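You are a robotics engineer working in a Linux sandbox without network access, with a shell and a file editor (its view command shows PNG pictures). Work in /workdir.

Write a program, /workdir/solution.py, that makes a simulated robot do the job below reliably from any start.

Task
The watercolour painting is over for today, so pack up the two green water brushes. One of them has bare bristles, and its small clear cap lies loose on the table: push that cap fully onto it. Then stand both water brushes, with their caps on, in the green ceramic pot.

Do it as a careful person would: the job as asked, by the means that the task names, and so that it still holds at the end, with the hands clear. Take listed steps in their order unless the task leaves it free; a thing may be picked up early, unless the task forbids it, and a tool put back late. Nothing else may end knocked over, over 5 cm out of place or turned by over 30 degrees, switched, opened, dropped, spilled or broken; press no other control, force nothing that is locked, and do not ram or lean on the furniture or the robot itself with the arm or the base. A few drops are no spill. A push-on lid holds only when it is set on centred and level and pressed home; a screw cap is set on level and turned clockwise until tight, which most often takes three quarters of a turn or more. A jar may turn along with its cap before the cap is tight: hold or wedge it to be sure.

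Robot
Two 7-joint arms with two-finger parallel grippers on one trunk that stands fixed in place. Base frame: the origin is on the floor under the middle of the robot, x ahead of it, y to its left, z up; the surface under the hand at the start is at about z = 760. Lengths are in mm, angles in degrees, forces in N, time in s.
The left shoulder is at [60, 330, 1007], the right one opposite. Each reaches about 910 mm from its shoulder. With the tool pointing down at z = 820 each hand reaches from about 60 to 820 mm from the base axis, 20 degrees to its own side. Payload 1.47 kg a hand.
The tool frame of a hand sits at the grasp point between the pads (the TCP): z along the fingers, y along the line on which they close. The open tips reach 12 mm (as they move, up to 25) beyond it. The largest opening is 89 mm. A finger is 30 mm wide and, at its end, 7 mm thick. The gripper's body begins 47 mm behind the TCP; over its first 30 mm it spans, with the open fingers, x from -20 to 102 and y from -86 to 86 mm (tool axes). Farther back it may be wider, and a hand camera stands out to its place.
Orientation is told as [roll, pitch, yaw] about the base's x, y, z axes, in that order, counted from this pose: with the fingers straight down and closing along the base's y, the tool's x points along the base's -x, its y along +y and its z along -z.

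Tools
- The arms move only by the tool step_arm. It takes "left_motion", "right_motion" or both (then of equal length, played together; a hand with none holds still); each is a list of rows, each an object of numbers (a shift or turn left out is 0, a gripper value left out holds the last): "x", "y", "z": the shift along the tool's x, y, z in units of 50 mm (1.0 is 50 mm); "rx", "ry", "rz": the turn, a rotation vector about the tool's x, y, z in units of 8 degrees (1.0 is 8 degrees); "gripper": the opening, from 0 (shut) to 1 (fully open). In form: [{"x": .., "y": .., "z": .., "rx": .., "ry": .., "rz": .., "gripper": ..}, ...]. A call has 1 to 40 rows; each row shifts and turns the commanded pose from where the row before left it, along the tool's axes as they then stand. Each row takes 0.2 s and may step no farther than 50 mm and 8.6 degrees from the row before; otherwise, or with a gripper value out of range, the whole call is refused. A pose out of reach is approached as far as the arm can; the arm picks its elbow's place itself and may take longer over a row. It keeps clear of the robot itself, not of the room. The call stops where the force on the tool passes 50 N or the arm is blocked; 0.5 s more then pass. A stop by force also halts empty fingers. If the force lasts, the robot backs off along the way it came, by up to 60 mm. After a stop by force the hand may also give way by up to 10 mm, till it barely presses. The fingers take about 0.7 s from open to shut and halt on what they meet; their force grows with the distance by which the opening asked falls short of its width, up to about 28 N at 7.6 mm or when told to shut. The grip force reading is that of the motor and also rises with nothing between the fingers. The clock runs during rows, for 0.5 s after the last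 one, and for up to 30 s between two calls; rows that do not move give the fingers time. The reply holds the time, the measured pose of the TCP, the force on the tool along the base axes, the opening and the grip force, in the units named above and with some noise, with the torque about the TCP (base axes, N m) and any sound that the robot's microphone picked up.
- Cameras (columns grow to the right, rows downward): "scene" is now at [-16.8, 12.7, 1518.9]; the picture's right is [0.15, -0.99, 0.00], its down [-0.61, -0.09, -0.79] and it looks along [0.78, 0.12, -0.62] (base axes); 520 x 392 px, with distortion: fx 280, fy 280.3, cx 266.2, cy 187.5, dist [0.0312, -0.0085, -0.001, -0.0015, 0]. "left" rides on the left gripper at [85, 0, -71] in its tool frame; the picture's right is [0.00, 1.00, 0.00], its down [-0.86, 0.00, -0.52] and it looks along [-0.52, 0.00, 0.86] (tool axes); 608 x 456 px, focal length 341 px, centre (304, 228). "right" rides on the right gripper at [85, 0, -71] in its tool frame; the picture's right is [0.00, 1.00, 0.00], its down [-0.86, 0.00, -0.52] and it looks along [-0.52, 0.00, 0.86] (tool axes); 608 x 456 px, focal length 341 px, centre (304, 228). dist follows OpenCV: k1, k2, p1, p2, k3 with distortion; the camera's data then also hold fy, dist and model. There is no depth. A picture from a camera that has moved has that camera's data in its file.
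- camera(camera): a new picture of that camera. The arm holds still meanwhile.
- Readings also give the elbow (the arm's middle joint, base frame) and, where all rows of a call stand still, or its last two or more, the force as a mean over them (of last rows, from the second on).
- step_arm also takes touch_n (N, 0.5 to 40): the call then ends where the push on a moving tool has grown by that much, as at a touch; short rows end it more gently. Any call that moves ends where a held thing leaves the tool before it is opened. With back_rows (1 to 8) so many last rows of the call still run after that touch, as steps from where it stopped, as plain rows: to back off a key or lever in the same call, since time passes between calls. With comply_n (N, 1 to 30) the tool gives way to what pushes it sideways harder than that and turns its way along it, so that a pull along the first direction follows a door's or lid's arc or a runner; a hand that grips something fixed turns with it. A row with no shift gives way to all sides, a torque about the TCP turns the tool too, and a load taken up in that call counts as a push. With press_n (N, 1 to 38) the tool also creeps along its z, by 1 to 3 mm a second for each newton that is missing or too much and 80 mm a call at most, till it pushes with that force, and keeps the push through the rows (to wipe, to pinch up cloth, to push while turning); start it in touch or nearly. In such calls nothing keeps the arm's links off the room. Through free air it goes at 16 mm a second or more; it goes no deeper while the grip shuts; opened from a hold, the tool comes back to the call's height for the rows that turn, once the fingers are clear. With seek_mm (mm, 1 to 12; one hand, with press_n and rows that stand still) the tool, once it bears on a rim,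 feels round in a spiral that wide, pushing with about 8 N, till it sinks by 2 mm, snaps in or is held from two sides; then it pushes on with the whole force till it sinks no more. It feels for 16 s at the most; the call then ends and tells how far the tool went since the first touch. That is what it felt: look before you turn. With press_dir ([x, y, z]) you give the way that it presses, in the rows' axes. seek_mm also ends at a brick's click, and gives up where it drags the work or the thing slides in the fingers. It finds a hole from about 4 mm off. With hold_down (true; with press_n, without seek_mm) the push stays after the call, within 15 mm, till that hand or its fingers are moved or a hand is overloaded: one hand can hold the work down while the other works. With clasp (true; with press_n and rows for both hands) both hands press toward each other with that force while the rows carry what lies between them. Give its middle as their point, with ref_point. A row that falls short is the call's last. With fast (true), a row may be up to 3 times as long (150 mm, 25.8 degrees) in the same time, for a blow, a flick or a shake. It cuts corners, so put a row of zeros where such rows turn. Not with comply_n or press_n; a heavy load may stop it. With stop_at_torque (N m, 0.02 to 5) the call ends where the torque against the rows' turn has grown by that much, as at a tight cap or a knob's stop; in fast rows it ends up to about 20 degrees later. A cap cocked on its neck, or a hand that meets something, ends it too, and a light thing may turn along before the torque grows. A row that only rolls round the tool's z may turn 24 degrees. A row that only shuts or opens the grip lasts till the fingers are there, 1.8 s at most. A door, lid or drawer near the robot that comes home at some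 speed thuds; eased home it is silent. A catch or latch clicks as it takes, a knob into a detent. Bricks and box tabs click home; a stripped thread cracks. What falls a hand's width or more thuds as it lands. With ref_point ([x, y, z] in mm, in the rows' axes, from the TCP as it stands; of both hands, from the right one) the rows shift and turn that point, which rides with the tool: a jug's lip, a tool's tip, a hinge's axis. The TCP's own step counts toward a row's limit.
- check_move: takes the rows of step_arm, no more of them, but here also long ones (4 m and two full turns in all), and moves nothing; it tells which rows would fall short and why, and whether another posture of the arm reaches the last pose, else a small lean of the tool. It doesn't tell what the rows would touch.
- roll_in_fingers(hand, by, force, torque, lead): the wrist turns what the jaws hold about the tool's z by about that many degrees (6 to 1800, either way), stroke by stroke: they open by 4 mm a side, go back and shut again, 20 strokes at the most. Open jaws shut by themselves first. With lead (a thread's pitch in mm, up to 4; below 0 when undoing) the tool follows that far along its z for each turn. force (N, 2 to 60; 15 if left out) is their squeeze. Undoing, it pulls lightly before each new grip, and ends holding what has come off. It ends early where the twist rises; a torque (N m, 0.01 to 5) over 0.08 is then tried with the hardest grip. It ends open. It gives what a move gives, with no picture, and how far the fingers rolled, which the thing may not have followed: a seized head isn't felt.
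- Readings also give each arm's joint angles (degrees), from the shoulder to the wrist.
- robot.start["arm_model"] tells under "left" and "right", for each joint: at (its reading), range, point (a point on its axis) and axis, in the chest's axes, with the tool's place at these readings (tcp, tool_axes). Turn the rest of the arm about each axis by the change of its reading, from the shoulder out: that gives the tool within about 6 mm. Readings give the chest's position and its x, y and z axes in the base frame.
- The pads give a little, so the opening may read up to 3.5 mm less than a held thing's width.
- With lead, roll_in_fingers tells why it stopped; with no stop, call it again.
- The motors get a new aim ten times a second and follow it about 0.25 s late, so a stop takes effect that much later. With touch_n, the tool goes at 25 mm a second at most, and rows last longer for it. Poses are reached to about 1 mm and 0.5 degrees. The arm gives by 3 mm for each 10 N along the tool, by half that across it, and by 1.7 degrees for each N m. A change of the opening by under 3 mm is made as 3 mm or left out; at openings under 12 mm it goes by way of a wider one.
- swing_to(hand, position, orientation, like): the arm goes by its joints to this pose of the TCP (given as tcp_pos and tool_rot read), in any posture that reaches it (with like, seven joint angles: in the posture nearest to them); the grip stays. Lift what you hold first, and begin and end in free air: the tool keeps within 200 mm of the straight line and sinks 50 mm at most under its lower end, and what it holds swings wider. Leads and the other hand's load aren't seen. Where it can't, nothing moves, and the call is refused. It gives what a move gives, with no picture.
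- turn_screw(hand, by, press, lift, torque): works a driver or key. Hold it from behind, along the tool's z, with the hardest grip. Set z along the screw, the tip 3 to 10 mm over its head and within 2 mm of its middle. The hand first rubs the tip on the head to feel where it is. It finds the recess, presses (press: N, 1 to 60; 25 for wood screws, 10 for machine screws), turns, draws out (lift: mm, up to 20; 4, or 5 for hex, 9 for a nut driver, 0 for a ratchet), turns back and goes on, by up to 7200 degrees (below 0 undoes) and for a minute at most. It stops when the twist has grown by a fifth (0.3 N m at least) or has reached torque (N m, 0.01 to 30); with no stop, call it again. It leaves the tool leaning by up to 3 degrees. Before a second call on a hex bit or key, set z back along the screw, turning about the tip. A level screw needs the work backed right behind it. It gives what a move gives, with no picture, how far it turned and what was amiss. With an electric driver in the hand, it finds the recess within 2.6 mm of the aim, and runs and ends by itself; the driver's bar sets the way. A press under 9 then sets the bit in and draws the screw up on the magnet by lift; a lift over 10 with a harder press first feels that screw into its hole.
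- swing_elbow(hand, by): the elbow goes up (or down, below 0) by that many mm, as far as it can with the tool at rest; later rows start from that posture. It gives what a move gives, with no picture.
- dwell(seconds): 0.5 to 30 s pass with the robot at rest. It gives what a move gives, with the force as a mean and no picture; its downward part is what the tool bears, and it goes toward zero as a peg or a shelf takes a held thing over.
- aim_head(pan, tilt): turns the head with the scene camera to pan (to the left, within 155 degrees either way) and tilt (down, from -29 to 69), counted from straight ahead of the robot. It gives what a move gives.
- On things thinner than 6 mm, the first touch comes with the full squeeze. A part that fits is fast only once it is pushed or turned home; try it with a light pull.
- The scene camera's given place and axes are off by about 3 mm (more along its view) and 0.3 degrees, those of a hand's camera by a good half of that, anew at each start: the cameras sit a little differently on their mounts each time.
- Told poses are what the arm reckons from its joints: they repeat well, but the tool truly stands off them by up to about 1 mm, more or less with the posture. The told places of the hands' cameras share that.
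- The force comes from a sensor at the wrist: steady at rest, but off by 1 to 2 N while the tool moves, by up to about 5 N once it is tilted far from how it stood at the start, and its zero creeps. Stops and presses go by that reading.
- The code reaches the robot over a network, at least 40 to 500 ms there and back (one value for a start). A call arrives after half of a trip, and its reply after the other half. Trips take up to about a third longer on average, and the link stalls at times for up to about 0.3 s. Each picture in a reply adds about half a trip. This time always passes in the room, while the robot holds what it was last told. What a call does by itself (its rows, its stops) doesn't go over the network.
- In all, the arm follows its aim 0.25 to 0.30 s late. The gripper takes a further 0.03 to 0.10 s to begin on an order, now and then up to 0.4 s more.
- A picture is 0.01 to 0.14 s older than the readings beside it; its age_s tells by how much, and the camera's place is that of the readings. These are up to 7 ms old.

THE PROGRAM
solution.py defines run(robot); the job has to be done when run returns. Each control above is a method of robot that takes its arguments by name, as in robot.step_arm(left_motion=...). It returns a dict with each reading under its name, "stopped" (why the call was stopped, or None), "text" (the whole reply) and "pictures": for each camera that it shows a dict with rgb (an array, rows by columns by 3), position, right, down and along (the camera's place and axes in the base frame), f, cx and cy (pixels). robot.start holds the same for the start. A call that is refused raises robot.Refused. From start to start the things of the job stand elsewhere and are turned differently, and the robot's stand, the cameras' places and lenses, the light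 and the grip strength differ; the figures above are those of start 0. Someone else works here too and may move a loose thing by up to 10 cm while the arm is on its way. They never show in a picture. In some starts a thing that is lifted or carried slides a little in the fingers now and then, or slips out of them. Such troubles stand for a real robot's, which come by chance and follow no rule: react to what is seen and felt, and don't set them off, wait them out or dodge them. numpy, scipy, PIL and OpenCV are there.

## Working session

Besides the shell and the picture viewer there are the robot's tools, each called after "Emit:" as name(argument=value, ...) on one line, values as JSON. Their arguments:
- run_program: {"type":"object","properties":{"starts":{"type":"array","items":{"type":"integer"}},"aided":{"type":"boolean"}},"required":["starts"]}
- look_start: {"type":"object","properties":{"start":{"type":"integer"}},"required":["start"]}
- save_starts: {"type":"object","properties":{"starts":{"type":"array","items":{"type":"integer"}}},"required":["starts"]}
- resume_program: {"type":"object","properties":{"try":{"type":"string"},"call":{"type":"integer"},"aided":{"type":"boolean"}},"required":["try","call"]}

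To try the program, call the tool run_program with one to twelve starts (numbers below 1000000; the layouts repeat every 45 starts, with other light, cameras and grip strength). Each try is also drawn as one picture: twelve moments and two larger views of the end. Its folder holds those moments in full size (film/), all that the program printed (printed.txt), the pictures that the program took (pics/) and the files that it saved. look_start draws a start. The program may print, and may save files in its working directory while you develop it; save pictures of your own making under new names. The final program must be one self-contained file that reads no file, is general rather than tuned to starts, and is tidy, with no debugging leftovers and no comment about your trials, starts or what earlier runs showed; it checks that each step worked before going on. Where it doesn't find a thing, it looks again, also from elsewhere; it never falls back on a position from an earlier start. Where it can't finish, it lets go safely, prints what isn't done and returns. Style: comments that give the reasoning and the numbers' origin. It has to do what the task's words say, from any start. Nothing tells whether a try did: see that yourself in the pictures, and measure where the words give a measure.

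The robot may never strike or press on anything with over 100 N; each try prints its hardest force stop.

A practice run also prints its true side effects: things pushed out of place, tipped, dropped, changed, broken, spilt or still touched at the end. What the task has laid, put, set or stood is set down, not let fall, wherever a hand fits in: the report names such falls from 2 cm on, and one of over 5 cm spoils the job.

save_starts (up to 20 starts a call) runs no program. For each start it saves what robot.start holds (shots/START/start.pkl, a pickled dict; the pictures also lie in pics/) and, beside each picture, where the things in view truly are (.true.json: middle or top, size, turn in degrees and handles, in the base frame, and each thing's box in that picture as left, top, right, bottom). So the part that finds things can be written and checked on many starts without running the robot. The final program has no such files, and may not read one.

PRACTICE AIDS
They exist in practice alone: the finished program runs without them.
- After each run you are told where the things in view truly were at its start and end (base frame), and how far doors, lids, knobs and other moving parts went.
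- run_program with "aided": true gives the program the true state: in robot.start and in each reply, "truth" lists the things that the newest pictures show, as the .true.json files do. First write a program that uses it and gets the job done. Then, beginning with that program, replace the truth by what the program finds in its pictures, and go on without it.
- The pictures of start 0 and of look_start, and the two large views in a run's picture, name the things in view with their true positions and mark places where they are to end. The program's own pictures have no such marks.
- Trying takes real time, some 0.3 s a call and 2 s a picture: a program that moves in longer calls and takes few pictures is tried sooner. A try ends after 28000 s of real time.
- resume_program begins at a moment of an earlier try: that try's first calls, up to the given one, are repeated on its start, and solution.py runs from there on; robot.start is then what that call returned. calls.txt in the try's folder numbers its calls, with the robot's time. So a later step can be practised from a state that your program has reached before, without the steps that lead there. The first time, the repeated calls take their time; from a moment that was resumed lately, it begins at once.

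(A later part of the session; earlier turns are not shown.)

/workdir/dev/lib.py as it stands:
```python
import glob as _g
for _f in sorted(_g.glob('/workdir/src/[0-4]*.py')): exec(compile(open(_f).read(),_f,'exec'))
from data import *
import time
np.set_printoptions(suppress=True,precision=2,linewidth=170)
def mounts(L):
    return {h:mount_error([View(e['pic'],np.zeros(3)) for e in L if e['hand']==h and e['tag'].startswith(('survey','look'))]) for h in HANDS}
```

```bash
cd /workdir && cat src/60_cap.py src/70_pot.py
```

```text
    # -- putting the cap on

    def cap_pose(self, cap_hand, holder, gap, back=0.0):
        """Pose of the cap's hand with the mouth that far from its seat, or drawn back from there.

        The hands stand a quarter turn apart round the brush, so that
        each camera sees the sideways error to which the other is blind.
        """
        brush = self.held[OTHER[cap_hand]].rod.in_base(holder)
        pointing = -SIDE[cap_hand] * holder.R[:, 1]
        return pose_for(self.held[cap_hand].rod, Rod(brush.at(SEAT + gap) - back * pointing, brush.way), pointing)

    def showing_pose(self, cap_hand, holder, back=0.0):
        """Pose of the cap's hand that shows the mouth to the other hand's camera, beside the bristles."""
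        shown = Rod(np.array([60, (28 + back) * SIDE[cap_hand], 42]), turn(Y, -60) @ X)
        return pose_for(self.held[cap_hand].rod, shown.in_base(holder), -SIDE[cap_hand] * holder.R[:, 1])

    def plan_meeting(self, brush_hand, cap_hand):
        """Pose of the brush's hand for the capping: where what slips falls only a little, and onto the table."""
        # With the brush aslant, neither wrist has to bring its camera round to the robot's
        # side; with its hand leaning to its own side, the arms stay apart.
        way = heading(135 * SIDE[cap_hand])
        pointing = turn(way, -20 * SIDE[cap_hand]) @ -Z
        options = []
        for seat in itertools.product((400, 450, 500, 550), range(-160, 161, 80), (880, 920, 970, 1020)):
            seat = np.array(seat, float)
            holder = pose_for(self.held[brush_hand].rod, Rod(seat - SEAT * way, way), pointing)
            poses = [self.showing_pose(cap_hand, holder, 60), self.cap_pose(cap_hand, holder, 45, 28),
                     self.cap_pose(cap_hand, holder, 0)]
            points = self.scene.points(seat, 400)
            work = [(brush_hand, holder)] + [(cap_hand, pose) for pose in poses]
            if all(room(pose, 30, self.held[hand], points) > 30 for hand, pose in work):
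                over_pot = max(0, 150 - np.linalg.norm((seat - self.scene.pot)[:2]))
                over_edge = max(0, self.scene.near_edge() + 200 - seat[0])
                cost = (seat[2] - TABLE) / 60 + (over_pot + over_edge) / 30 + np.linalg.norm(seat[:2] - [520, 0]) / 300
                options.append((cost + self.rig.arms[brush_hand].posture([holder])[0], poses, holder))
        best = first_reachable(self.rig.arms[cap_hand], options)
        if best is None:
            raise Trouble("there is no room to bring the hands together")
        return best[2]

    def measure_cap(self, brush_hand, cap_hand):
        """Its own camera gives the line of sight to the mouth; the other, how deep it sits in the fingers."""
        rig, cap = self.rig, self.held[cap_hand]
        self.check_hold(cap_hand)
        view = self.check_hold(brush_hand).within(rig.pose(cap_hand))
        across = unit(np.cross(Z, view.eye - cap.rod.start))
        seen, score = fit_rod(ring_likeness, [view], cap.rod, 0, (9 * Z, 7 * across))
        if score < 0.45:
            raise Trouble("the cap's mouth can't be made out")
        sight = cap.rod.start - EYE - rig.mounts[cap_hand]
        cap.rod = Rod(cap.rod.start + sight * (seen.start[2] - cap.rod.start[2]) / sight[2], cap.rod.way)

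    def check_grips(self, brush_hand, cap_hand):
        """Both must still lie so that the pads bear the push and keep out of the way."""
        cap, brush = self.held[cap_hand].rod, self.held[brush_hand].rod
        if not (PAD_HALF - 3.5 < cap.start[0] < PAD_HALF + 7 and cap.start[2] < PAD_TIP - 2.5 and abs(cap.way[2]) < 0.25):
            raise Trouble("the cap has shifted in the fingers")
        middle = -brush.start @ brush.way
        if not (50 < middle < 80 and brush.at(middle)[2] < PAD_TIP - 2 and abs(brush.way[2]) < 0.3):
            raise Trouble("the brush has shifted in the fingers")

    def measure_brush(self, brush_hand, cap_hand):
        """From the cap's camera, which sees bristles and mouth in one picture, and from the side."""
        cap, brush = self.held[cap_hand], self.held[brush_hand]
        view = self.rig.look(cap_hand)
        cap.rod, ring = fit_rod(ring_likeness, [view.within(view.tool)], cap.rod, 0, (3 * X, 2 * Y))
        brush.rod, score = fit_rod(brush_likeness, [view.within(self.rig.pose(brush_hand))], brush.rod, SEAT,
                                   (5 * X, 8 * Z), (0.1 * Z,), first=4000)
        if min(ring, score) < 0.25:
            raise Trouble("the brush can't be made out before the cap")

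    def gap(self, brush_hand, cap_hand):
        brush, cap = (self.held[hand].rod.in_base(self.rig.pose(hand)) for hand in (brush_hand, cap_hand))
        return float((cap.start - brush.at(SEAT)) @ brush.way)

    def line_up(self, brush_hand, cap_hand):
        """The line of the brush as it is now held; nothing may be touching the cap's hand."""
        holder = self.rig.pose(brush_hand)
        poses = {brush_hand: holder, cap_hand: self.cap_pose(cap_hand, holder, 0)}
        way = self.held[brush_hand].rod.in_base(holder).way
        return Line(brush_hand, cap_hand, way, poses, self.rig.mean_force(cap_hand))

    def thread(self, brush_hand, cap_hand):
        """Line the two up and slip the cap over the bristles; tells whether it got as far as its seat."""
        rig = self.rig
        clear = BRUSH_LENGTH - SEAT + 9
        rig.settle(cap_hand, self.showing_pose(cap_hand, rig.pose(brush_hand)))
        self.measure_cap(brush_hand, cap_hand)
        self.check_grips(brush_hand, cap_hand)
        holder = rig.pose(brush_hand)
        rig.settle(cap_hand, self.cap_pose(cap_hand, holder, clear + 6, 28), self.cap_pose(cap_hand, holder, clear))
        self.measure_brush(brush_hand, cap_hand)
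        holder = rig.pose(brush_hand)
        rig.settle(cap_hand, self.cap_pose(cap_hand, holder, clear - 4), within=0.5)
        line = self.line_up(brush_hand, cap_hand)
        # The rim catches on the bristles about 27 mm before the seat, on the nib
        # at 9 to 13 and on the spigot at 6 or 7; only a touch later than that is the seat.
        for _ in range(2):
            rig.move(cap_hand, self.cap_pose(cap_hand, holder, -4), step=4, touch_n=3.5)
            if self.gap(brush_hand, cap_hand) < 4.5:
                self.press(line, 7)  # enough to keep it there when the fingers open
                self.press(line, 0)
                return True
        self.draw_apart(brush_hand, cap_hand)
        return False

    def draw_apart(self, brush_hand, cap_hand):
        holder, clear = self.rig.pose(brush_hand), BRUSH_LENGTH - SEAT + 15
        self.rig.move(cap_hand, self.cap_pose(cap_hand, holder, clear), self.cap_pose(cap_hand, holder, clear, 30), step=20)

    def press(self, line, wanted):
        """Push the hands together along the line (or pull) until the force is as wanted or something gives.

        A wrist gives about 0.4 mm and 0.13 degrees for each newton, which would cock the cap;
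        so the force goes up some 3 N at a time, and each step puts both hands back in line.
        Tells the force that was borne at the end.
        """
        rig = self.rig

        def force():
            return float((rig.read(line.cap_hand, "wrist_force") - line.unloaded) @ line.way)

        def span():
            return (rig.pose(line.cap_hand).p - rig.pose(line.brush_hand).p) @ line.way

        unloading = wanted == 0
        least, most = span() - 20, span() + 3
        for _ in range(32):
            if abs(wanted - force()) < 0.6 or not (unloading or least < span() < most):
                break
            if force() > 8:  # in firm touch: the snap takes 2 mm, and more is a slide in the fingers
                least = max(least, span() - 3.5)
            step = np.clip(0.45 * (wanted - force()), -3.5, 1.6)
            motions = {}
            for hand, sign in ((line.cap_hand, -1), (line.brush_hand, 1)):
                now, start = rig.pose(hand), line.poses[hand]
                goal = start.shifted(line.way * ((now.p - start.p) @ line.way + sign * step))
                motions[hand + "_motion"] = rows_along([now, goal]) + [{}]
            reply = rig.call("step_arm", **motions)
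            if not unloading and (reply["stopped"] or reply.get("heard")):
                line.snapped = "snap" in str(reply.get("heard"))
                break
        return force()

    def regrip(self, brush_hand, cap_hand, s):
        """Open the cap's hand, take it along the brush till the pads' middle is at s, and shut it; gives the line."""
        rig = self.rig
        rig.grip(cap_hand, 32)  # wide enough to pass the end of a cocked cap
        self.check_hold(brush_hand, rig.look(cap_hand))  # a push may have moved the brush in the fingers
        self.held[cap_hand] = cap_in_fingers(s - SEAT)
        goal = self.cap_pose(cap_hand, rig.pose(brush_hand), 0)
        abreast = goal.shifted(goal.to_tool(rig.pose(cap_hand).p)[0] * goal.R[:, 0])
        rig.settle(cap_hand, abreast, goal)
        line = self.line_up(brush_hand, cap_hand)
        rig.grip(cap_hand, 0)
        return line

    def push_home(self, brush_hand, cap_hand):
        """Seat the cap; tells whether it went home and then bears a light pull."""
        for last_try in (False, False, True):
            # A push fit takes up to about 35 N, which is also where the cap slides through the pads.
            # The edge of the shut fingers on its end can't slide, and lets the cap line itself up.
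            line = self.regrip(brush_hand, cap_hand, SEAT + CAP_LENGTH + PAD_HALF + 7)
            firm = self.press(line, 44) > 37 or line.snapped  # the robot stops itself at 50 N
            self.press(line, 0)
            # A loose cap may jam and bear the pull too, so that test alone is only the last resort.
            if firm or last_try:
                # The pads keep clear of the collar; a seated cap bears 5 N at least.
                line = self.regrip(brush_hand, cap_hand, SEAT + PAD_HALF + 4)
                if self.rig.width(cap_hand) < 5:
                    raise Trouble("the cap has come off")
                holds = self.press(line, -3.6) < -2.8
                self.press(line, 0 if holds else 5)
                if holds:
                    return True
        return False

    def withdraw(self, hand):
        """Let go of what the other hand holds too, and back away from it."""
        self.let_go(hand)
        now = self.rig.pose(hand)
        self.rig.move(hand, now.shifted(-70 * now.R[:, 2]))

    def put_cap_on(self, brush_hand, cap_hand):
        """Ends with the capped brush in the cap's hand. If that hand comes empty, the cap is on and is only pressed."""
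        rig = self.rig
        is_on = self.held[cap_hand] is None
        if is_on:  # the moves are planned as for a cap in the working grip
            self.held[cap_hand] = cap_in_fingers(CAP.holds[0])
        holder = self.plan_meeting(brush_hand, cap_hand)
        self.travel(brush_hand, holder)
        self.travel(cap_hand, self.showing_pose(cap_hand, holder, 60), self.cap_pose(cap_hand, holder, 45, 28),
                    self.cap_pose(cap_hand, holder, 0), beside=True)
        if is_on:
            rig.settle(cap_hand, self.cap_pose(cap_hand, holder, 45, 28))
        elif not any(self.thread(brush_hand, cap_hand) for _ in range(3)):
            raise Trouble("the cap does not go over the bristles")
        self.cap_in_doubt = True
        try:
            holds = self.push_home(brush_hand, cap_hand)
            if holds:
                # A cap that was on already may be the other brush's own, so then the doubt stays.
                self.cap_in_doubt = is_on
                self.regrip(brush_hand, cap_hand, CAPPED.holds[0])
        except Trouble:
            self.withdraw(cap_hand)
            raise
        if not holds:
            self.draw_apart(brush_hand, cap_hand)
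            raise Trouble("the cap does not hold")
        cap = self.held[cap_hand].rod
        self.held[cap_hand] = Thing(CAPPED, Rod(cap.at(-SEAT), cap.way))
        self.withdraw(brush_hand)


    # -- standing a brush in the pot

    def plan_standing(self, hand):
        """Poses over the pot, in it and drawn back, and the brush as it then stands.

        It goes in tail first and leaning, so that it has only a few millimetres
        to tip onto the rim, and so that the hand stays above the rim.
        """
        pot, held = self.scene.pot, self.held[hand]
        points = self.scene.points(pot, 330)
        in_the_way = cKDTree(np.vstack([self.scene.felt] + [other.surface() for other in self.scene.standing]))
        options = []
        for direction, lean, aside, turned in itertools.product(
                range(0, 360, 15), (20, 12), (0, 12, -12, 20, -20), (0, 40, -40)):
            toward, pointing = heading(direction), heading(direction + turned)
            way = turn(np.cross(Z, toward), lean) @ Z
            # At the rim, 26 mm from the middle leaves the collar 4 mm of air.
            at_rim = pot + aside * np.cross(Z, toward) + np.sqrt(26 ** 2 - aside ** 2) * toward
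            rod = Rod(at_rim - way * (POT_RIM - POT_FLOOR) / way[2], way)
            pose = pose_for(held.rod, rod, pointing)
            poses = [pose.shifted(115 * Z), pose, pose.shifted(-45 * pose.R[:, 2])]
            gap = min(clearance(p, 24, points, 18) for p in poses[1:])
            swept = rod.at(np.arange(0, 150, 8.0)) + np.arange(0, 150, 8.0)[:, None, None] * Z
            gap = min(gap, in_the_way.query(swept)[0].min() - 6.5)
            # A hand that comes from its own side leaves the other side to the hand that watches.
            cost = ((18 - gap) / 6 + max(0, 5 - gap) + abs(aside) / 40 + abs(turned) / 120 + (20 - lean) / 20
                    + 1.5 * (1 + pointing[1] * SIDE[hand]))
            options.append((cost, poses, rod))
        best = first_reachable(self.rig.arms[hand], options)
        if best is None:
            raise Trouble(f"the {hand} hand finds no way into the pot")
        return best[1:]

    def stand(self, hand):
        rig, scene, watcher = self.rig, self.scene, OTHER[hand]
        poses, rod = self.plan_standing(hand)
        self.travel(hand, *poses)
        # The hand over the pot sees neither the pot nor the brush's pitch; the other one sees both from aside.
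        post = first_reachable(rig.arms[watcher], [
            (abs(abs(turned) - 60) / 40, [viewpoint(scene.pot + 30 * Z, bearing(poses[0].R[:, 2]) + turned, 50, 340)])
            for turned in range(-90, 91, 30)], rig.arms[hand].skeleton(rig.read(hand, "joint angles")))
        views = []
        if post:
            self.travel(watcher, *post[1], beside=True)
            views = [rig.look(watcher)]
            pot, score = find_pot(views[0], scene.pot)
            if score < 0.45 or np.linalg.norm(pot - scene.pot) > 6:
                self.last_seen["pot"], scene.pot = scene.pot, None
                return  # it has been moved: the next step looks for it
        self.check_hold(hand, *views)
        goal = pose_for(self.held[hand].rod, rod, poses[1].R[:, 2])
        rig.settle(hand, goal.shifted(115 * Z), within=1.5)
        early = self.feel_down(hand, goal, -Z)
        if early > 10:
            scene.felt = np.vstack([scene.felt, rod.start + early * Z])
            rig.move(hand, goal.shifted(115 * Z), step=20)
            raise Trouble(f"the brush met something {early:.0f} mm above the pot's floor")
        self.let_go(hand)
        scene.standing.append(Thing(CAPPED, rod))
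        now = rig.pose(hand)
        rig.move(hand, now.shifted(-45 * now.R[:, 2]), now.shifted(100 * Z - 45 * now.R[:, 2]), step=15)
        self.last_seen["brush"] = scene.pot
        self.look_into_pot(380)

    def look_into_pot(self, height):
        """What stands in the pot is known from looking, not from having put it there."""
        scene = self.scene
        pair = self.pair_over(scene.pot, height)
        if pair is None:
            raise Trouble("the pot can't be looked into")
        pot, score = max((find_pot(view, scene.pot) for view in pair), key=lambda found: found[1])
        if score < 0.45:
            self.last_seen["pot"], scene.pot = scene.pot, None
            return
        scene.pot = pot
        # One of the two cameras may see a leaning brush end-on, and so not its ring.
        scene.standing = [Thing(CAPPED if any(wears_cap(view, rod) for view in pair) else BARE, rod)
                          for rod in find_standing(pair, pot)]

    # -- the whole job

    def step(self):
        """Do whatever comes next, going by what is known now."""
        scene = self.scene
        holder = next((hand for hand in HANDS if self.held[hand]), None)
        unsure = next((thing for thing in scene.lying if not thing.seen_closely), None)
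        bare, cap = scene.bare_brush(), scene.cap()

        def both_known():
            return len(scene.brushes()) + len(scene.standing) >= 2

        if not self.surveyed:
            self.survey()
        elif scene.pot is None:
            self.search("pot", lambda: scene.pot is not None, HIGH)
            self.look_into_pot(380)
        elif holder:
            self.stand(holder)
        elif not both_known():
            self.look_into_pot(340)  # a brush that slipped may have landed in it
            if scene.pot is not None and not both_known():
                self.search("brush", both_known, 380)
        elif unsure:
            self.inspect(unsure.middle())
            if unsure in scene.lying:
                self.lose(unsure, unsure.middle())
        elif bare and not cap:
            self.search("cap", lambda: scene.cap() or not scene.bare_brush(), CLOSE)
        elif bare and abs(cap.rod.way[2]) > 0.5:
            self.tip_over(cap)
        elif bare:
            cap_hand = "left" if cap.middle()[1] > bare.middle()[1] else "right"
            if self.take_properly([(OTHER[cap_hand], bare), (cap_hand, cap)]):
                self.put_cap_on(OTHER[cap_hand], cap_hand)
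        elif self.cap_in_doubt:
            # Nothing tells the two brushes apart any more, so each has its cap pressed before it goes in.
            brush = scene.brushes()[0]
            brush.kind, hand = BARE, self.hand_for(brush.middle())
            if self.take_properly([(hand, brush)]):
                self.put_cap_on(hand, OTHER[hand])
        else:
            brush = scene.brushes()[0]
            self.take_properly([(self.hand_for(brush.middle() + scene.pot), brush)])

    def empty_hands(self):
        """Note what has slipped out, and lay down the rest, so that the next step starts afresh."""
        for hand in HANDS:
            thing = self.held[hand]
            if thing and self.rig.grip(hand, 0) < 5:
                self.held[hand] = None
                self.lose(thing, thing.rod.in_base(self.rig.pose(hand)).at(thing.kind.length / 2))
        for hand in HANDS:
            if self.held[hand]:
                self.lay_down(hand, hand)

    def work(self):
        troubled = False
        for _ in range(60):  # the job takes about ten steps if all goes well
            try:
                if troubled:
                    self.empty_hands()
                troubled = False
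                self.step()
            except Trouble as trouble:
                print(f"Trying again: {trouble}.")
                troubled = True
            if not troubled and self.scene.pot is not None and len(self.scene.standing) == 2:
                return
        raise Missing("too many steps went wrong")

    def clear_hands(self):
        """Whatever has happened, end with the hands empty and out of the way."""
        with contextlib.suppress(Trouble):
            self.empty_hands()
        for hand in HANDS:
            with contextlib.suppress(Trouble):
                if self.held[hand]:  # no better place was found: set it down right here
                    now = self.rig.pose(hand)
                    self.feel_down(hand, now.shifted((TABLE - now.p[2]) * Z), -Z)
                    self.withdraw(hand)
                self.park(hand)


def run(robot):
    job = Job(robot)
    try:
        job.work()
    except Missing as reason:
        print(f"Giving up: {reason}.")
    finally:
        job.clear_hands()
    scene = job.scene
    if job.cap_in_doubt and len(scene.standing) < 2 or any(t.kind is BARE for t in scene.lying + scene.standing):
        print("Not done: the cap is not known to be fully on its brush.")
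    if len(scene.standing) < 2:
        print(f"Not done: only {len(scene.standing)} of the 2 water brushes are known to stand in the pot.")
```

```bash
cd /workdir && ls; ls dev; cat dev/harness.py; cat dev/sum.py; cat dev/show.py; cat dev/ed.py; ls -d */ | head; ls tries 2>/dev/null | tail -20
```

```text
build.sh
dev
list.py
pics
runs
shots
solution.py
src
start0
trace.txt
v.png
v2.png
v3.png
cap1.py
capdata.py
capset.py
collect.py
core_old.py
data.py
ed.py
harness.py
kin0.py
lib.py
lib0.py
mont.py
moved.py
probe1.py
rig0.py
ringset.py
show.py
sum.py
t1.py
t10.py
t11.py
t12.py
t13.py
t14.py
t15.py
t16.py
t17.py
t18.py
t19.py
t2.py
t20.py
t21.py
t22.py
t23.py
t24.py
t25.py
t26.py
t27.py
t3.py
t4.py
t5.py
t6.py
t7.py
t8.py
t9.py
truecap.py
vis0.py


# ======== development harness (not part of the final program)
import pickle,time,inspect,traceback
_real_run=run
_C='painting water brush cap';_P='painting water brush';_S='spare water brush';_POT='brush pot'
_D=dict(T={},log=[],n=0,out=open('trace.txt','w'))
def _say(*a):
    print(f"[{_D['n']} {_D['rig'].state['time']:.0f}]",*a,file=_D['out'],flush=True)
def _tax(t):
    a=np.radians(t['yaw']-90);k=np.radians(t['tilt'])
    return np.array([np.cos(a)*np.sin(k),np.sin(a)*np.sin(k),np.cos(k)])
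np.set_printoptions(suppress=True,precision=2,linewidth=170)
_call=Rig.call
def call(self,tool,**k):
    _D['rig']=self
    r=_call(self,tool,**k); _D['n']+=tool!='check_move'
    if tool=='check_move' and 'fall short' in r['text']: _say('CHECK',r['text'][:200])
    if r.get('stopped') and 'as much as was asked' not in r['stopped']: _say('STOP',r['stopped'])
    if r.get('heard'): _say('HEARD',r['heard'])
    if tool=='step_arm' and 'left_motion' in k and 'right_motion' in k:
        l=inspect.stack()[1].frame.f_locals.get('line')
        if l: _D.setdefault('seq',[]).append(f"{(self.read(l.cap_hand,'wrist_force')-l.unloaded)@l.way:.0f}/{((self.pose(l.cap_hand).p-l.poses[l.cap_hand].p)-(self.pose(l.brush_hand).p-l.poses[l.brush_hand].p))@l.way:.1f}")
    if tool=='camera':
        h=k['camera']; job=_D.get('job'); tag=[f.function for f in inspect.stack()[2:5]]
        for t in r.get('truth') or []:
            if 'centre' in t and t['name'] in (_C,_P,_S,_POT): _D['T'][t['name']]=t
        _D['log'].append(dict(n=_D['n'],tag=tag[0],stack=tag,hand=h,pic=r['pictures'][h],truth=r.get('truth'),poses={x:tuple(self.pose(x)) for x in HANDS},width={x:self.width(x) for x in HANDS},
            held={x:t and (t.kind.name,tuple(t.rod)) for x,t in job.held.items()},mounts=dict(self.mounts),pot=job.scene.pot,
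            lying=[(t.kind.name,tuple(t.rod)) for t in job.scene.lying],standing=[tuple(t.rod) for t in job.scene.standing]))
    return r
Rig.call=call
def _wrap(name,after=None):
    f=getattr(Job,name)
    def g(self,*a,**k):
        _D['job']=self; t0=time.process_time()
        r=f(self,*a,**k)
        _say(name,*(x for x in a if isinstance(x,(str,int,float))),after(self,r,*a) if after else '',*([f'cpu {time.process_time()-t0:.1f}'] if time.process_time()-t0>3 else []))
        return r
    setattr(Job,name,g)
def _rod(t): return f"{t.kind.name} {t.rod.start.round(1)} {t.rod.way.round(3)}"
def _held(j,h):
    t=j.held[h]
    if t is None: return ''
    p=j.rig.pose(h); c=t.rod.at(19 if t.kind is CAP else 74); o=f"{t.kind.name} c{c.round(1)} w{t.rod.way.round(3)} {j.rig.width(h)}"
    T=[x for n,x in _D['T'].items() if n in ((_C,) if t.kind is CAP else (_P,_S))]
    if T:
        x=min(T,key=lambda x:np.linalg.norm(p.to_tool(x['centre']))); o+=f" true{p.to_tool(x['centre']).round(1)}{(_tax(x)@p.R).round(2)}"
    return o
_fit=fit_rod
def fit_rod(likeness,*a,**k):
    r=_fit(likeness,*a,**k); who=[f.name for f in traceback.extract_stack(limit=3)[:2]]
    if 'find_brushes' not in who and '<genexpr>' not in who and 'find_caps' not in who and 'find_standing' not in who: _D.setdefault('sc',[]).append(round(r[1],2))
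    return r
def _sc(): return _D.pop('sc',[])
_wrap('survey',lambda j,r:f"{j.rig.mounts} pot {j.scene.pot} {[_rod(t) for t in j.scene.lying]} clutter {len(j.scene.clutter)}")
_wrap('inspect',lambda j,r,*a:f"{a[0].round()} {[_rod(t) for t in j.scene.lying]}")
_wrap('plan_grasp',lambda j,r,h,t:r and f"{t.kind.name} cost {r.cost:.1f} proper {r.proper} {t.rod.in_tool(r.poses[1]).start.round(1)} z{r.poses[1].R[:,2].round(2)}")
_wrap('sight',lambda j,r,h,t:f"{_rod(t)} {_sc()}")
_wrap('feel_down',lambda j,r,*a:f"early {r:.1f}")
_wrap('check_hold',lambda j,r,h,*a:f"{_held(j,h)} {_sc()}")
_wrap('lay_down',lambda j,r,*h:_rod(j.scene.lying[-1]))
_wrap('plan_meeting',lambda j,r,*a:f"{r.p.round()} z{r.R[:,2].round(2)}")
_wrap('measure_cap',lambda j,r,a,b:f"{_held(j,b)} {_sc()}")
_wrap('measure_brush',lambda j,r,a,b:f"{_held(j,a)} | {_held(j,b)} {_sc()}")
_wrap('gap',lambda j,r,a,b:f"{r:.1f} F{j.rig.pose(b).R.T@j.rig.read(b,'wrist_force')} w {j.rig.width(a)} {j.rig.width(b)}")
_wrap('press',lambda j,r,l,*a:f"{r:.1f} seq {' '.join(_D.pop('seq',[]))} F{j.rig.pose(l.cap_hand).R.T@(j.rig.read(l.cap_hand,'wrist_force')-l.unloaded)}")
_wrap('regrip',lambda j,r,*a:f"w {j.rig.width(r.cap_hand)}")
_wrap('plan_standing',lambda j,r,h:f"foot {(r[1].start-j.scene.pot).round()} way {r[1].way.round(2)} z{r[0][0].R[:,2].round(2)}")
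_wrap('look_into_pot',lambda j,r,*a:f"{j.scene.pot} {[_rod(t) for t in j.scene.standing]}")
_wrap('park',lambda j,r,h:'LADEN' if j.held[h] else ''); _wrap('empty_hands')
_fc=find_caps
def find_caps(*a):
    r=_fc(*a); _D.pop('sc',0); _say('caps',[(x.at(19)[:2].round().tolist(),round(s,2)) for x,s in r]); return r
_wrap('tip_over')
_step=Job.step
def step(self):
    try: _step(self)
    except Trouble as t:
        _say('TROUBLE',t); _D['tr']=_D.get('tr',0)+1
        if _D['tr']>=_D.get('max_tr',6): raise SystemExit('dev stop')
        raise
Job.step=step
def run(robot):
    if 'arm_model' not in robot.start:
        s0=pickle.load(open('/workdir/shots/0/start.pkl','rb')); print('arm model borrowed')
        robot.start.update({k:v for k,v in s0.items() if k not in robot.start})
    _D['T'].update({t['name']:t for t in robot.start.get('truth') or [] if 'centre' in t and t['name'] in (_C,_P,_S,_POT)})
    try: _D.get('main',_real_run)(robot)
    finally: pickle.dump(_D['log'],open('log.pkl','wb'))
import sys,glob,re
for pat in sys.argv[1:]:
  for d in sorted(glob.glob('/workdir/runs/'+pat)):
    try: L=open(d+'/trace.txt').read().splitlines()
    except FileNotFoundError: continue
    o=[]
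    for l in L:
        n=l.split()[0][1:]; w=l.split('] ',1)[1]; k=w.split()[0]; last=re.findall(r'\[([^\[\]]*)\]',w)
        if k in('TROUBLE','CHECK'): o.append(f'\n   {n}:{w[:130]}\n  ')
        elif k=='STOP' and 'left the tool' not in w: o.append(f'{n}:{w[:90]}')
        elif k=='STOP': o.append('LEFT')
        elif k=='HEARD': o.append(w[6:].upper())
        elif k=='caps': o.append('caps('+','.join(re.findall(r'\], ([\d.-]+)\)',w))+')')
        elif k=='sight': o.append('s'+w.split()[2][:4]+last[-1].split(',')[-1].strip()[1:])
        elif k=='check_hold': o.append('h'+re.sub(r'cpu.*','',last[-1]).split(',')[0][1:])
        elif k=='gap': o.append('gap'+w.split()[3])
        elif k=='press' and w.split()[1] in('44','-3.6'): o.append('P'+w.split()[2])
        elif k=='feel_down': o.append('e'+w.split()[3])
        elif k=='lay_down': o.append('LAY')
        elif k=='plan_grasp': o.append('g'+(w.split('cost ')[1].split()[0]+('' if 'True' in w else '!') if 'cost' in w else 'NONE'))
        elif k=='look_into_pot': o.append('POT'+str(w.count('capped'))+'b'*w.count('bare'))
        elif k=='plan_meeting': o.append('meet'+w.split('[')[1].split(']')[0].split()[-1])
    print(d.split('/')[-1],' '.join(o))
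from lib import *
run=sys.argv[1]; L=logs(run); L=list(L.values())[0]; ns=[int(x) for x in sys.argv[3:]]
E=[e for e in L if e['n'] in ns]
mont([e['pic']['rgb'][...,::-1].copy() for e in E],min(3,len(E)),scale=float(sys.argv[2]),labels=[f"{e['n']} {e['tag']} {e['hand']}" for e in E])
def sub(f,a,b):
    f='/workdir/'+f; s=open(f).read(); assert s.count(a)==1,(f,a,s.count(a)); open(f,'w').write(s.replace(a,b))
dev/
pics/
runs/
shots/
src/
start0/
```

```bash
cd /workdir && ls runs | tail -14; python3 dev/sum.py '021*'; ls runs/021_start204; cat runs/021_start204/printed.txt
```

```text
018_start103
018_start104
018_start105
018_start106
019_start200
019_start201
019_start202
020_start105
021_start203
021_start204
021_start205
021_start206
021_start207
021_start208
021_start203 caps(1.13,0.69) caps(0.58,0.64,0.56,0.57) g0.0 g5.3! scap.69 scap.67 e0.4 h.73 e3.9 LAY caps(1.27,0.42,0.5) g0.0 g0.0 sbare.87 sbare.86 e-0.2 h.89 scap.65 scap.54 e1.5 h.84 meet936. h.65 h.91 gap1.9 h.52 SNAP P23.1 h.64 P-3.3 h.55 h.51 e0.1 POT1 g1.4 scapp.62 scapp.63 e0.1 h.71 
   174:CHECK left hand would fall short: row 2 (row 2: the arm is stretched; short by 105.0 mm and 31.0 degrees; another posture of the a
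   h.62 e1.2 POT2
021_start204 caps(1.2) caps() g0.0 g4.7! scap.75 scap.71 e0.5 h.71 e3.7 LAY caps(1.23,0.53,0.46) g0.0 g0.0 sbare.85 sbare.83 e0.4 h.91 scap.53 scap.61 e0.5 h.75 meet937. LEFT THUD 
   87:TROUBLE the left arm was stopped: stopped in row 32 (left hand): the held thing left the tool; the commanded pose is now the measu
   LEFT THUD POT0 caps(0.38,0.39,0.32,0.31) caps(0.67,0.74,0.55,0.43) g3.4! g0.0 sbare.79 sbare.76 e1.4 h.88 e3.5 LAY caps(0.32) g0.0 g0.0 sbare.85 sbare.84 e0.5 h.91 LEFT 
   150:TROUBLE the right arm was stopped: stopped in row 5 (right hand): the held thing left the tool; the commanded pose is now the meas
   POT0 caps(0.31) g4.0! g0.0 sbare.73 sbare.7 e0.4 h.61 LEFT THUD, THUD 
   179:TROUBLE the right arm was stopped: stopped in row 8 (right hand): the held thing left the tool; the commanded pose is now the meas
   POT0 caps(0.4,0.54,0.67,0.66) g0.0 g0.0 sbare.82 sbare.81 e0.3 h.86 scap.58 scap.55 e1.2 
   216:TROUBLE the fingers missed the cap
   e3.7 LAY caps() caps(0.39,0.37,0.44,0.3) caps(0.54,0.54,0.48,0.47) caps(0.97,0.59) g0.0 g11.4 sbare.81 sbare.82 e0.4 h.88 scap.51 scap.37 e1.4 h.87 meet897. h.97 h.83 gap1.2 h.63 SNAP P14.8 h.7 P-3.3 h.65 h.52 e1.4 POT1 g1.4 scapp.61 scapp.63 e-0.3 h.73 h.6 e0.8 POT2
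021_start205 caps(1.2,0.56) caps(0.37,0.43,0.69,0.3) g0.0 g5.2! scap.79 scap.81 e0.7 h.73 e4.1 LAY caps(1.2,0.53,0.51,0.42) g0.0 g0.0 sbare.81 sbare.81 e0.5 h.88 scap.78 scap.75 e0.5 h.99 meet937. h.98 h.88 gap1.2 h.62 SNAP P25.0 h.71 P-3.5 h.6 h.48 e0.6 POT1 g2.4 scapp.64 scapp.66 e0.0 h.73 h.56 e0.7 POT2
021_start206 caps(1.25,0.38,0.56,0.55) caps(0.43,0.42,0.33,0.35) g0.0 g5.8! scap.6 scap.65 e-1.0 h.82 e5.0 LAY caps(1.06,0.44,0.45,0.31) g0.0 g0.0 sbare.79 sbare.79 e0.0 h.82 scap.52 scap.45 e-0.7 h.86 meet937. h.97 h.78 gap-0.3 h.59 SNAP P25.8 h.65 P-3.4 h.59 LEFT THUD, THUD 
   145:TROUBLE the left arm was stopped: stopped in row 9 (left hand): the held thing left the tool; the commanded pose is now the measur
   POT0 g1.2 scapp.61 scapp.6 e-1.2 h.68 h.57 e-0.3 POT1 g4.1! scapp.67 scapp.64 e-0.3 h.47 e16.2 LAY g0.0 scapp.58 scapp.57 e0.4 h.63 
   227:CHECK left hand would fall short: row 2 (row 2: the arm is stretched; short by 58.0 mm and 39.0 degrees; another posture of the ar
   h.55 e0.6 POT2
021_start207 caps(1.28,0.54) caps(0.4,0.55,0.38,0.42) g0.0 g5.8! scap.66 scap.63 e0.1 h.88 e3.6 LAY caps(1.15,0.6) g0.0 g0.0 sbare.77 sbare.75 e0.7 h.85 scap.65 scap.67 e0.3 h.99 meet898. h.97 h.8 gap1.1 h.54 SNAP P18.3 h.63 P-3.0 h.59 h.53 e1.5 POT1 g1.4 scapp.57 scapp.59 e-0.1 h.65 h.53 e1.2 POT2
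021_start208 caps(1.34,0.46,0.44) caps(0.4,0.66,0.3,0.53) g0.0 g5.7! scap.75 scap.73 e0.1 h.93 e3.9 LAY caps(1.29,0.51) g0.0 g0.0 sbare.84 sbare.81 e-0.1 h.9 scap.78 scap.79 e0.2 h.95 meet986. h.98 h.87 gap-0.6 h.68 SNAP P17.4 h.7 P-3.7 h.64 h.53 e1.6 POT1 g1.4 scapp.64 scapp.65 e-0.4 h.72 
   166:CHECK left hand would fall short: row 2 (row 2: the arm is stretched; short by 61.0 mm and 48.0 degrees; another posture of the ar
   
   167:TROUBLE swing_to was refused: it found no way there; nothing moved
   e0.7 LAY g0.0 scapp.67 scapp.65 e0.4 h.71 h.48 e0.6 POT2
calls.txt
film
film.png
log.pkl
pics
printed.txt
solution.py
trace.txt
Trying again: the left arm was stopped: stopped in row 32 (left hand): the held thing left the tool; the commanded pose is now the measured one.
Trying again: the right arm was stopped: stopped in row 8 (right hand): the held thing left the tool; the commanded pose is now the measured one.
Trying again: the right arm was stopped: stopped in row 5 (right hand): the held thing left the tool; the commanded pose is now the measured one.
Trying again: the right arm was stopped: stopped in row 8 (right hand): the held thing left the tool; the commanded pose is now the measured one.
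Trying again: the fingers missed the cap.
```

```bash
cd /workdir && cut -c1-230 runs/021_start204/trace.txt
```

```text
[3 13] park right 
[25 46] survey {'left': array([-0.87, -0.43,  1.82]), 'right': array([-1.09, -0.04,  3.7 ])} pot [368.26 240.31 860.  ] ['capped brush [727.  211.4 764.4] [-0.98 -0.19  0.05]', 'bare brush [ 601.6 -255.9  764.4] [-0.01  1.    0.05
[29 55] caps [([700.0, 181.0], 1.2)]
[29 55] inspect [652. 197. 768.] ['bare brush [ 601.6 -255.9  764.4] [-0.01  1.    0.05]', 'capped brush [727.2 212.6 764.4] [-0.98 -0.21  0.05]', 'cap [717.6 173.6 766.5] [-0.93  0.37 -0.05]']
[33 62] caps []
[33 62] inspect [ 601. -182.  768.] ['capped brush [727.2 212.6 764.4] [-0.98 -0.21  0.05]', 'cap [717.6 173.6 766.5] [-0.93  0.37 -0.05]', 'bare brush [ 601.6 -255.   764.4] [-0.01  1.    0.05]']
[33 62] plan_grasp right bare brush cost 0.0 proper True [-65.9   0.   20.6] z[ 0.  0. -1.]
[33 62] plan_grasp left cap cost 4.7 proper False [ 2.   0.  18.5] z[ 0.  0. -1.]
[36 69] sight left cap [717.4 173.2 766.5] [-0.93  0.37 -0.05] [0.75]
[38 70] sight left cap [716.8 173.6 766.5] [-0.92  0.39 -0.05] [0.71]
[40 73] feel_down left early 0.5
[44 77] check_hold left cap c[-15.6   0.3  20.6] w[-1.    0.    0.07] 12.3 [0.71]
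[45 82] park right 
[48 89] feel_down left early 3.7
[50 91] lay_down left left cap [679.9 110.1 766.5] [-0.71  0.71 -0.05]
[56 100] caps [([666.0, 132.0], 1.23), ([602.0, 195.0], 0.53), ([648.0, 151.0], 0.46)]
[56 100] inspect [666. 124. 766.] ['bare brush [ 601.6 -255.   764.4] [-0.01  1.    0.05]', 'capped brush [727.6 211.1 764.4] [-0.98 -0.18  0.05]', 'cap [655.3 147.9 766.5] [ 0.58 -0.81 -0.05]']
[56 100] plan_grasp right bare brush cost 0.0 proper True [-65.9   0.   20.6] z[ 0.  0. -1.]
[56 100] plan_grasp left cap cost 0.0 proper True [14.   0.  18.5] z[ 0.  0. -1.]
[57 107] park left 
[60 113] sight right bare brush [ 601.9 -254.7  764.4] [-0.01  1.    0.05] [0.85]
[62 114] sight right bare brush [ 601.9 -254.5  764.4] [-0.01  1.    0.05] [0.83]
[66 119] feel_down right early 0.4
[70 123] check_hold right bare brush c[ 8.2 -0.1 17.3] w[ 1.   -0.01 -0.05] 19.2 [0.91, 0.83]
[73 129] sight left cap [654.9 147.2 766.5] [ 0.51 -0.86 -0.05] [0.53]
[77 133] sight left cap [654.8 147.4 766.5] [ 0.51 -0.86 -0.05] [0.61]
[80 137] feel_down left early 0.5
[84 141] check_hold left cap c[-14.3  -0.   12.6] w[-0.94  0.   -0.34] 12.3 [0.75]
[84 141] plan_meeting right left [531. -39. 937.] z[ 0.28  0.2  -0.94]
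[87 156] STOP stopped in row 32 (left hand): the held thing left the tool; the commanded pose is now the measured one
[87 156] HEARD thud
[87 156] TROUBLE the left arm was stopped: stopped in row 32 (left hand): the held thing left the tool; the commanded pose is now the measured one
[90 164] park left 
[91 166] STOP stopped in row 8 (right hand): the held thing left the tool; the commanded pose is now the measured one
[91 166] HEARD thud
[92 167] empty_hands 
[98 176] look_into_pot 340 [370.19 241.03 860.  ] []
[104 187] inspect 380 False [ 572. -176.  825.] ['capped brush [727.6 211.1 764.4] [-0.98 -0.18  0.05]', 'bare brush [ 584.1 -175.8  764.4] [-0.27  0.96  0.05]']
[108 193] caps [([667.0, -8.0], 0.38), ([643.0, -107.0], 0.39), ([660.0, -40.0], 0.32), ([666.0, 25.0], 0.31)]
[108 193] inspect [ 565. -105.  768.] ['capped brush [727.6 211.1 764.4] [-0.98 -0.18  0.05]', 'bare brush [ 584.3 -175.9  764.4] [-0.27  0.96  0.05]'] cpu 3.1
[110 201] park right 
[114 206] caps [([586.0, 19.0], 0.67), ([519.0, 35.0], 0.74), ([595.0, -30.0], 0.55), ([554.0, 11.0], 0.43)]
[114 206] inspect 270 False [558.  82. 909.] ['capped brush [727.6 211.1 764.4] [-0.98 -0.18  0.05]', 'bare brush [ 586.1 -175.2  764.4] [-0.28  0.96  0.05]', 'cap [537.9  36.1 766.5] [-1.   -0.04 -0.05]']
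[114 206] plan_grasp right bare brush cost 3.4 proper False [-37.9  -0.   20.6] z[ 0.  0. -1.]
[114 206] plan_grasp left cap cost 0.0 proper True [14.   0.  18.5] z[ 0.  0. -1.]
[115 214] park left 
[118 220] sight right bare brush [ 584.8 -175.4  764.4] [-0.27  0.96  0.05] [0.79]
[120 221] sight right bare brush [ 585.  -175.2  764.4] [-0.27  0.96  0.05] [0.76]
[122 224] feel_down right early 1.4
[126 228] check_hold right bare brush c[35.6 -0.5 18.1] w[ 1.   -0.03 -0.06] 16.3 [0.88, 0.79]
[129 236] feel_down right early 3.5
[131 238] lay_down right right bare brush [ 580.  -276.   764.4] [0.   1.   0.05]
[137 248] caps [([683.0, -194.0], 0.32)]
[137 248] inspect [ 580. -202.  768.] ['capped brush [727.6 211.1 764.4] [-0.98 -0.18  0.05]', 'cap [537.9  36.1 766.5] [-1.   -0.04 -0.05]', 'bare brush [ 579.7 -275.5  764.4] [0.01 1.   0.05]']
[137 248] plan_grasp right bare brush cost 0.0 proper True [-65.9   0.   20.6] z[ 0.  0. -1.]
[137 248] plan_grasp left cap cost 0.0 proper True [14.   0.  18.5] z[ 0.  0. -1.]
[140 256] sight right bare brush [ 580.3 -275.3  764.4] [0.   1.   0.05] [0.85]
[142 257] sight right bare brush [ 580.  -275.1  764.4] [0.   1.   0.05] [0.84]
[145 262] feel_down right early 0.5
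[149 265] check_hold right bare brush c[ 8.6 -0.  18.2] w[ 1.   -0.   -0.04] 19.2 [0.91, 0.84]
[150 268] STOP stopped in row 5 (right hand): the held thing left the tool; the commanded pose is now the measured one
[150 268] TROUBLE the right arm was stopped: stopped in row 5 (right hand): the held thing left the tool; the commanded pose is now the measured one
[151 269] empty_hands 
[155 274] look_into_pot 340 [369.53 239.91 860.  ] []
[161 285] inspect 380 False [ 581. -281.  813.] ['capped brush [727.6 211.1 764.4] [-0.98 -0.18  0.05]', 'cap [537.9  36.1 766.5] [-1.   -0.04 -0.05]', 'bare brush [ 516.2 -348.3  764.4] [-0.48  0.88  0.05]']
[165 291] caps [([549.0, -321.0], 0.31)]
[165 291] inspect [ 481. -283.  768.] ['capped brush [727.6 211.1 764.4] [-0.98 -0.18  0.05]', 'cap [537.9  36.1 766.5] [-1.   -0.04 -0.05]', 'bare brush [ 516.2 -348.2  764.4] [-0.48  0.87  0.05]']
[165 291] plan_grasp right bare brush cost 4.0 proper False [98.2  0.  36.5] z[ 0.07 -0.12 -0.99]
[165 291] plan_grasp left cap cost 0.0 proper True [14.   0.  18.5] z[ 0.  0. -1.]
[168 298] sight right bare brush [ 515.9 -348.7  764.4] [-0.48  0.88  0.05] [0.73]
[170 299] sight right bare brush [ 516.3 -348.8  764.4] [-0.48  0.88  0.05] [0.7]
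[174 305] feel_down right early 0.4
[178 308] check_hold right bare brush c[25.9 -0.  23.9] w[-0.98 -0.   -0.19] 12.7 [0.61, 0.5]
[179 312] STOP stopped in row 8 (right hand): the held thing left the tool; the commanded pose is now the measured one
[179 312] HEARD thud, thud
[179 312] TROUBLE the right arm was stopped: stopped in row 8 (right hand): the held thing left the tool; the commanded pose is now the measured one
[180 313] empty_hands 
[184 317] look_into_pot 340 [369.64 240.13 860.  ] []
[190 328] inspect 380 False [ 545. -268.  946.] ['capped brush [727.6 211.1 764.4] [-0.98 -0.18  0.05]', 'cap [537.9  36.1 766.5] [-1.   -0.04 -0.05]', 'bare brush [ 559.1 -309.2  764.4] [ 0.31 -0.95  0.05]']
[194 335] caps [([674.0, -358.0], 0.4), ([666.0, -482.0], 0.54), ([620.0, -418.0], 0.67), ([574.0, -415.0], 0.66)]
[194 335] inspect [ 582. -379.  768.] ['capped brush [727.6 211.1 764.4] [-0.98 -0.18  0.05]', 'cap [537.9  36.1 766.5] [-1.   -0.04 -0.05]', 'bare brush [ 560.1 -310.1  764.4] [ 0.32 -0.95  0.05]']
[194 335] plan_grasp right bare brush cost 0.0 proper True [-65.9  -0.   20.6] z[ 0.  0. -1.]
[194 335] plan_grasp left cap cost 0.0 proper True [14.   0.  18.5] z[ 0.  0. -1.]
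[197 343] sight right bare brush [ 560.6 -310.7  764.4] [ 0.31 -0.95  0.05] [0.82]
[199 345] sight right bare brush [ 560.5 -311.3  764.4] [ 0.31 -0.95  0.05] [0.81]
[201 348] feel_down right early 0.3
[205 351] check_hold right bare brush c[ 8.2 -0.1 17.8] w[ 1.    0.   -0.05] 19.2 [0.86, 0.8]
[208 357] sight left cap [539.7  34.1 766.5] [-1.   -0.01 -0.05] [0.58]
[210 358] sight left cap [541.9  34.7 766.5] [-1.   -0.06 -0.05] [0.55]
[212 361] feel_down left early 1.2
[216 366] TROUBLE the fingers missed the cap
[219 374] park left 
[222 380] feel_down right early 3.7
[224 382] lay_down right right bare brush [ 623.3 -163.3  764.4] [ 0.71 -0.71  0.05]
[224 382] empty_hands 
[230 391] caps []
[230 391] inspect [ 676. -216.  768.] ['capped brush [727.6 211.1 764.4] [-0.98 -0.18  0.05]', 'bare brush [ 622.3 -163.6  764.4] [ 0.71 -0.71  0.05]']
[235 403] park right 
[237 406] caps [([612.0, 63.0], 0.39), ([628.0, 143.0], 0.37), ([590.0, 2.0], 0.44), ([627.0, 142.0], 0.3)]
[237 406] inspect 270 False [523.  34. 766.] ['capped brush [727.6 211.1 764.4] [-0.98 -0.18  0.05]', 'bare brush [ 622.3 -163.6  764.4] [ 0.71 -0.71  0.05]']
[241 413] caps [([443.0, 34.0], 0.54), ([481.0, 33.0], 0.54), ([374.0, 34.0], 0.48), ([342.0, -48.0], 0.47)]
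[241 413] inspect 270 False [383.  34. 766.] ['capped brush [727.6 211.1 764.4] [-0.98 -0.18  0.05]', 'bare brush [ 622.3 -163.6  764.4] [ 0.71 -0.71  0.05]']
[245 422] caps [([708.0, 28.0], 0.97), ([595.0, 194.0], 0.59)]
[245 422] inspect 270 False [663.  34. 766.] ['bare brush [ 622.3 -163.6  764.4] [ 0.71 -0.71  0.05]', 'capped brush [727.2 210.8 764.4] [-0.98 -0.2   0.05]', 'cap [690.   22.9 766.5] [ 0.96  0.28 -0.05]']
[245 422] plan_grasp right bare brush cost 0.0 proper True [-65.9   0.   20.6] z[ 0.  0. -1.]
[245 422] plan_grasp left cap cost 11.4 proper True [14.  -0.  18.5] z[ 0.  0. -1.]
[247 431] park left 
[250 436] sight right bare brush [ 622.9 -162.9  764.4] [ 0.7  -0.71  0.05] [0.81]
[252 438] sight right bare brush [ 623.1 -163.4  764.4] [ 0.71 -0.71  0.05] [0.82]
[254 441] feel_down right early 0.4
[258 444] check_hold right bare brush c[ 8. -0. 18.] w[ 1.    0.   -0.05] 19.2 [0.88, 0.82]
[262 454] sight left cap [691.1  22.8 766.5] [ 0.94  0.34 -0.05] [0.51]
[264 456] sight left cap [690.6  22.7 766.5] [ 0.94  0.33 -0.05] [0.37]
[266 459] feel_down left early 1.4
[270 463] check_hold left cap c[-1.6  0.2 23.5] w[-0.98  0.01  0.19] 12.3 [0.87]
[270 463] plan_meeting right left [530. -39. 897.] z[ 0.28  0.2  -0.94] cpu 3.1
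[275 481] check_hold left cap c[-2.8 -0.5 21.2] w[-1.    0.01  0.07] 12.3 [0.97]
[276 481] check_hold right bare brush c[ 7.8 -0.  18. ] w[ 1.    0.   -0.05] 19.2 [0.83, 0.74]
[276 481] measure_cap right left cap c[-3.3 -0.5 21.9] w[-1.    0.01  0.07] 12.3 [1.0]
[278 485] measure_brush right left bare brush c[ 7.4 -0.  18.2] w[ 1.    0.   -0.07] 19.2 | cap c[-3.7  0.2 21.9] w[-1.    0.01  0.07] 12.3 [1.0, 0.6]
[283 493] gap right left 1.2 F[-0.76 -0.9   1.12] w 19.2 12.3
[286 496] press 7 6.9 seq 3/0.5 5/0.5 7/0.5 F[-6.78  0.81  2.31]
[288 498] press 0 0.6 seq 2/1.4 1/1.0 F[-0.33  0.18  3.43]
[291 499] check_hold right bare brush c[ 7.4  0.1 17.7] w[ 1.    0.01 -0.01] 19.2 [0.63, 0.69]
[296 506] regrip right left 176.0 w 0.0
[304 515] HEARD snap
[304 515] press 44 14.8 seq 0/-3.0 0/-6.4 3/-6.6 4/-6.8 7/-7.1 9/-7.7 13/-7.5 15/-8.4 F[-14.78  -0.16  -1.01]
[308 519] press 0 0.0 seq 9/-8.2 3/-8.5 1/-8.2 0/-8.3 F[-0.   -0.14 -0.1 ]
[311 521] check_hold right bare brush c[ 7.5  0.1 17.2] w[ 1.   -0.01  0.01] 18.8 [0.7, 0.77]
[314 526] regrip right left 135.0 w 12.3
[315 526] press -3.6 -3.3 seq -3/-0.1 F[3.27 0.81 1.37]
[318 530] press 0 -0.3 seq -1/-0.5 -1/-0.3 -0/-0.3 F[0.26 2.01 3.56]
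[321 531] check_hold right bare brush c[ 7.1  0.1 17.9] w[ 1.   -0.02  0.04] 18.8 [0.65, 0.71]
[324 536] regrip right left 128 w 12.7
[326 538] plan_standing left foot [ -2.  -6. -93.] way [-0.05 -0.2   0.98] z[-0.25 -0.94 -0.21]
[327 545] park right 
[332 557] check_hold left capped brush c[55.7 -0.3 18.4] w[-1.   -0.    0.02] 12.3 [0.52, 0.44]
[334 564] feel_down left early 1.4
[337 573] park right 
[343 583] look_into_pot 380 [369.93 240.81 860.  ] ['capped brush [367.4 240.4 770. ] [-0.11 -0.3   0.95]']
[343 583] plan_grasp left capped brush cost 1.4 proper True [127.8   1.6  24.3] z[-0.05  0.24 -0.97]
[346 592] sight left capped brush [727.4 211.6 764.4] [-0.98 -0.19  0.05] [0.61]
[348 593] sight left capped brush [727.8 211.8 764.4] [-0.98 -0.19  0.05] [0.63]
[350 597] feel_down left early -0.3
[354 600] check_hold left capped brush c[54.1  0.8 20.4] w[-1.   -0.02 -0.05] 13.1 [0.73, 0.63]
[354 600] plan_standing left foot [  5.  26. -93.] way [-0.3  -0.17  0.94] z[-0.8  -0.46 -0.39]
[358 612] check_hold left capped brush c[53.2  0.4 21.3] w[-1.   -0.05 -0.06] 13.1 [0.6, 0.57]
[360 620] feel_down left early 0.8
[363 628] park right 
[369 638] look_into_pot 380 [368.72 239.51 860.  ] ['capped brush [382.3 271.7 770. ] [-0.34 -0.46  0.82]', 'capped brush [370.1 237.9 770. ] [-0.11 -0.28  0.95]']
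[369 638] empty_hands 
[370 644] park left 
[370 644] park right 
```

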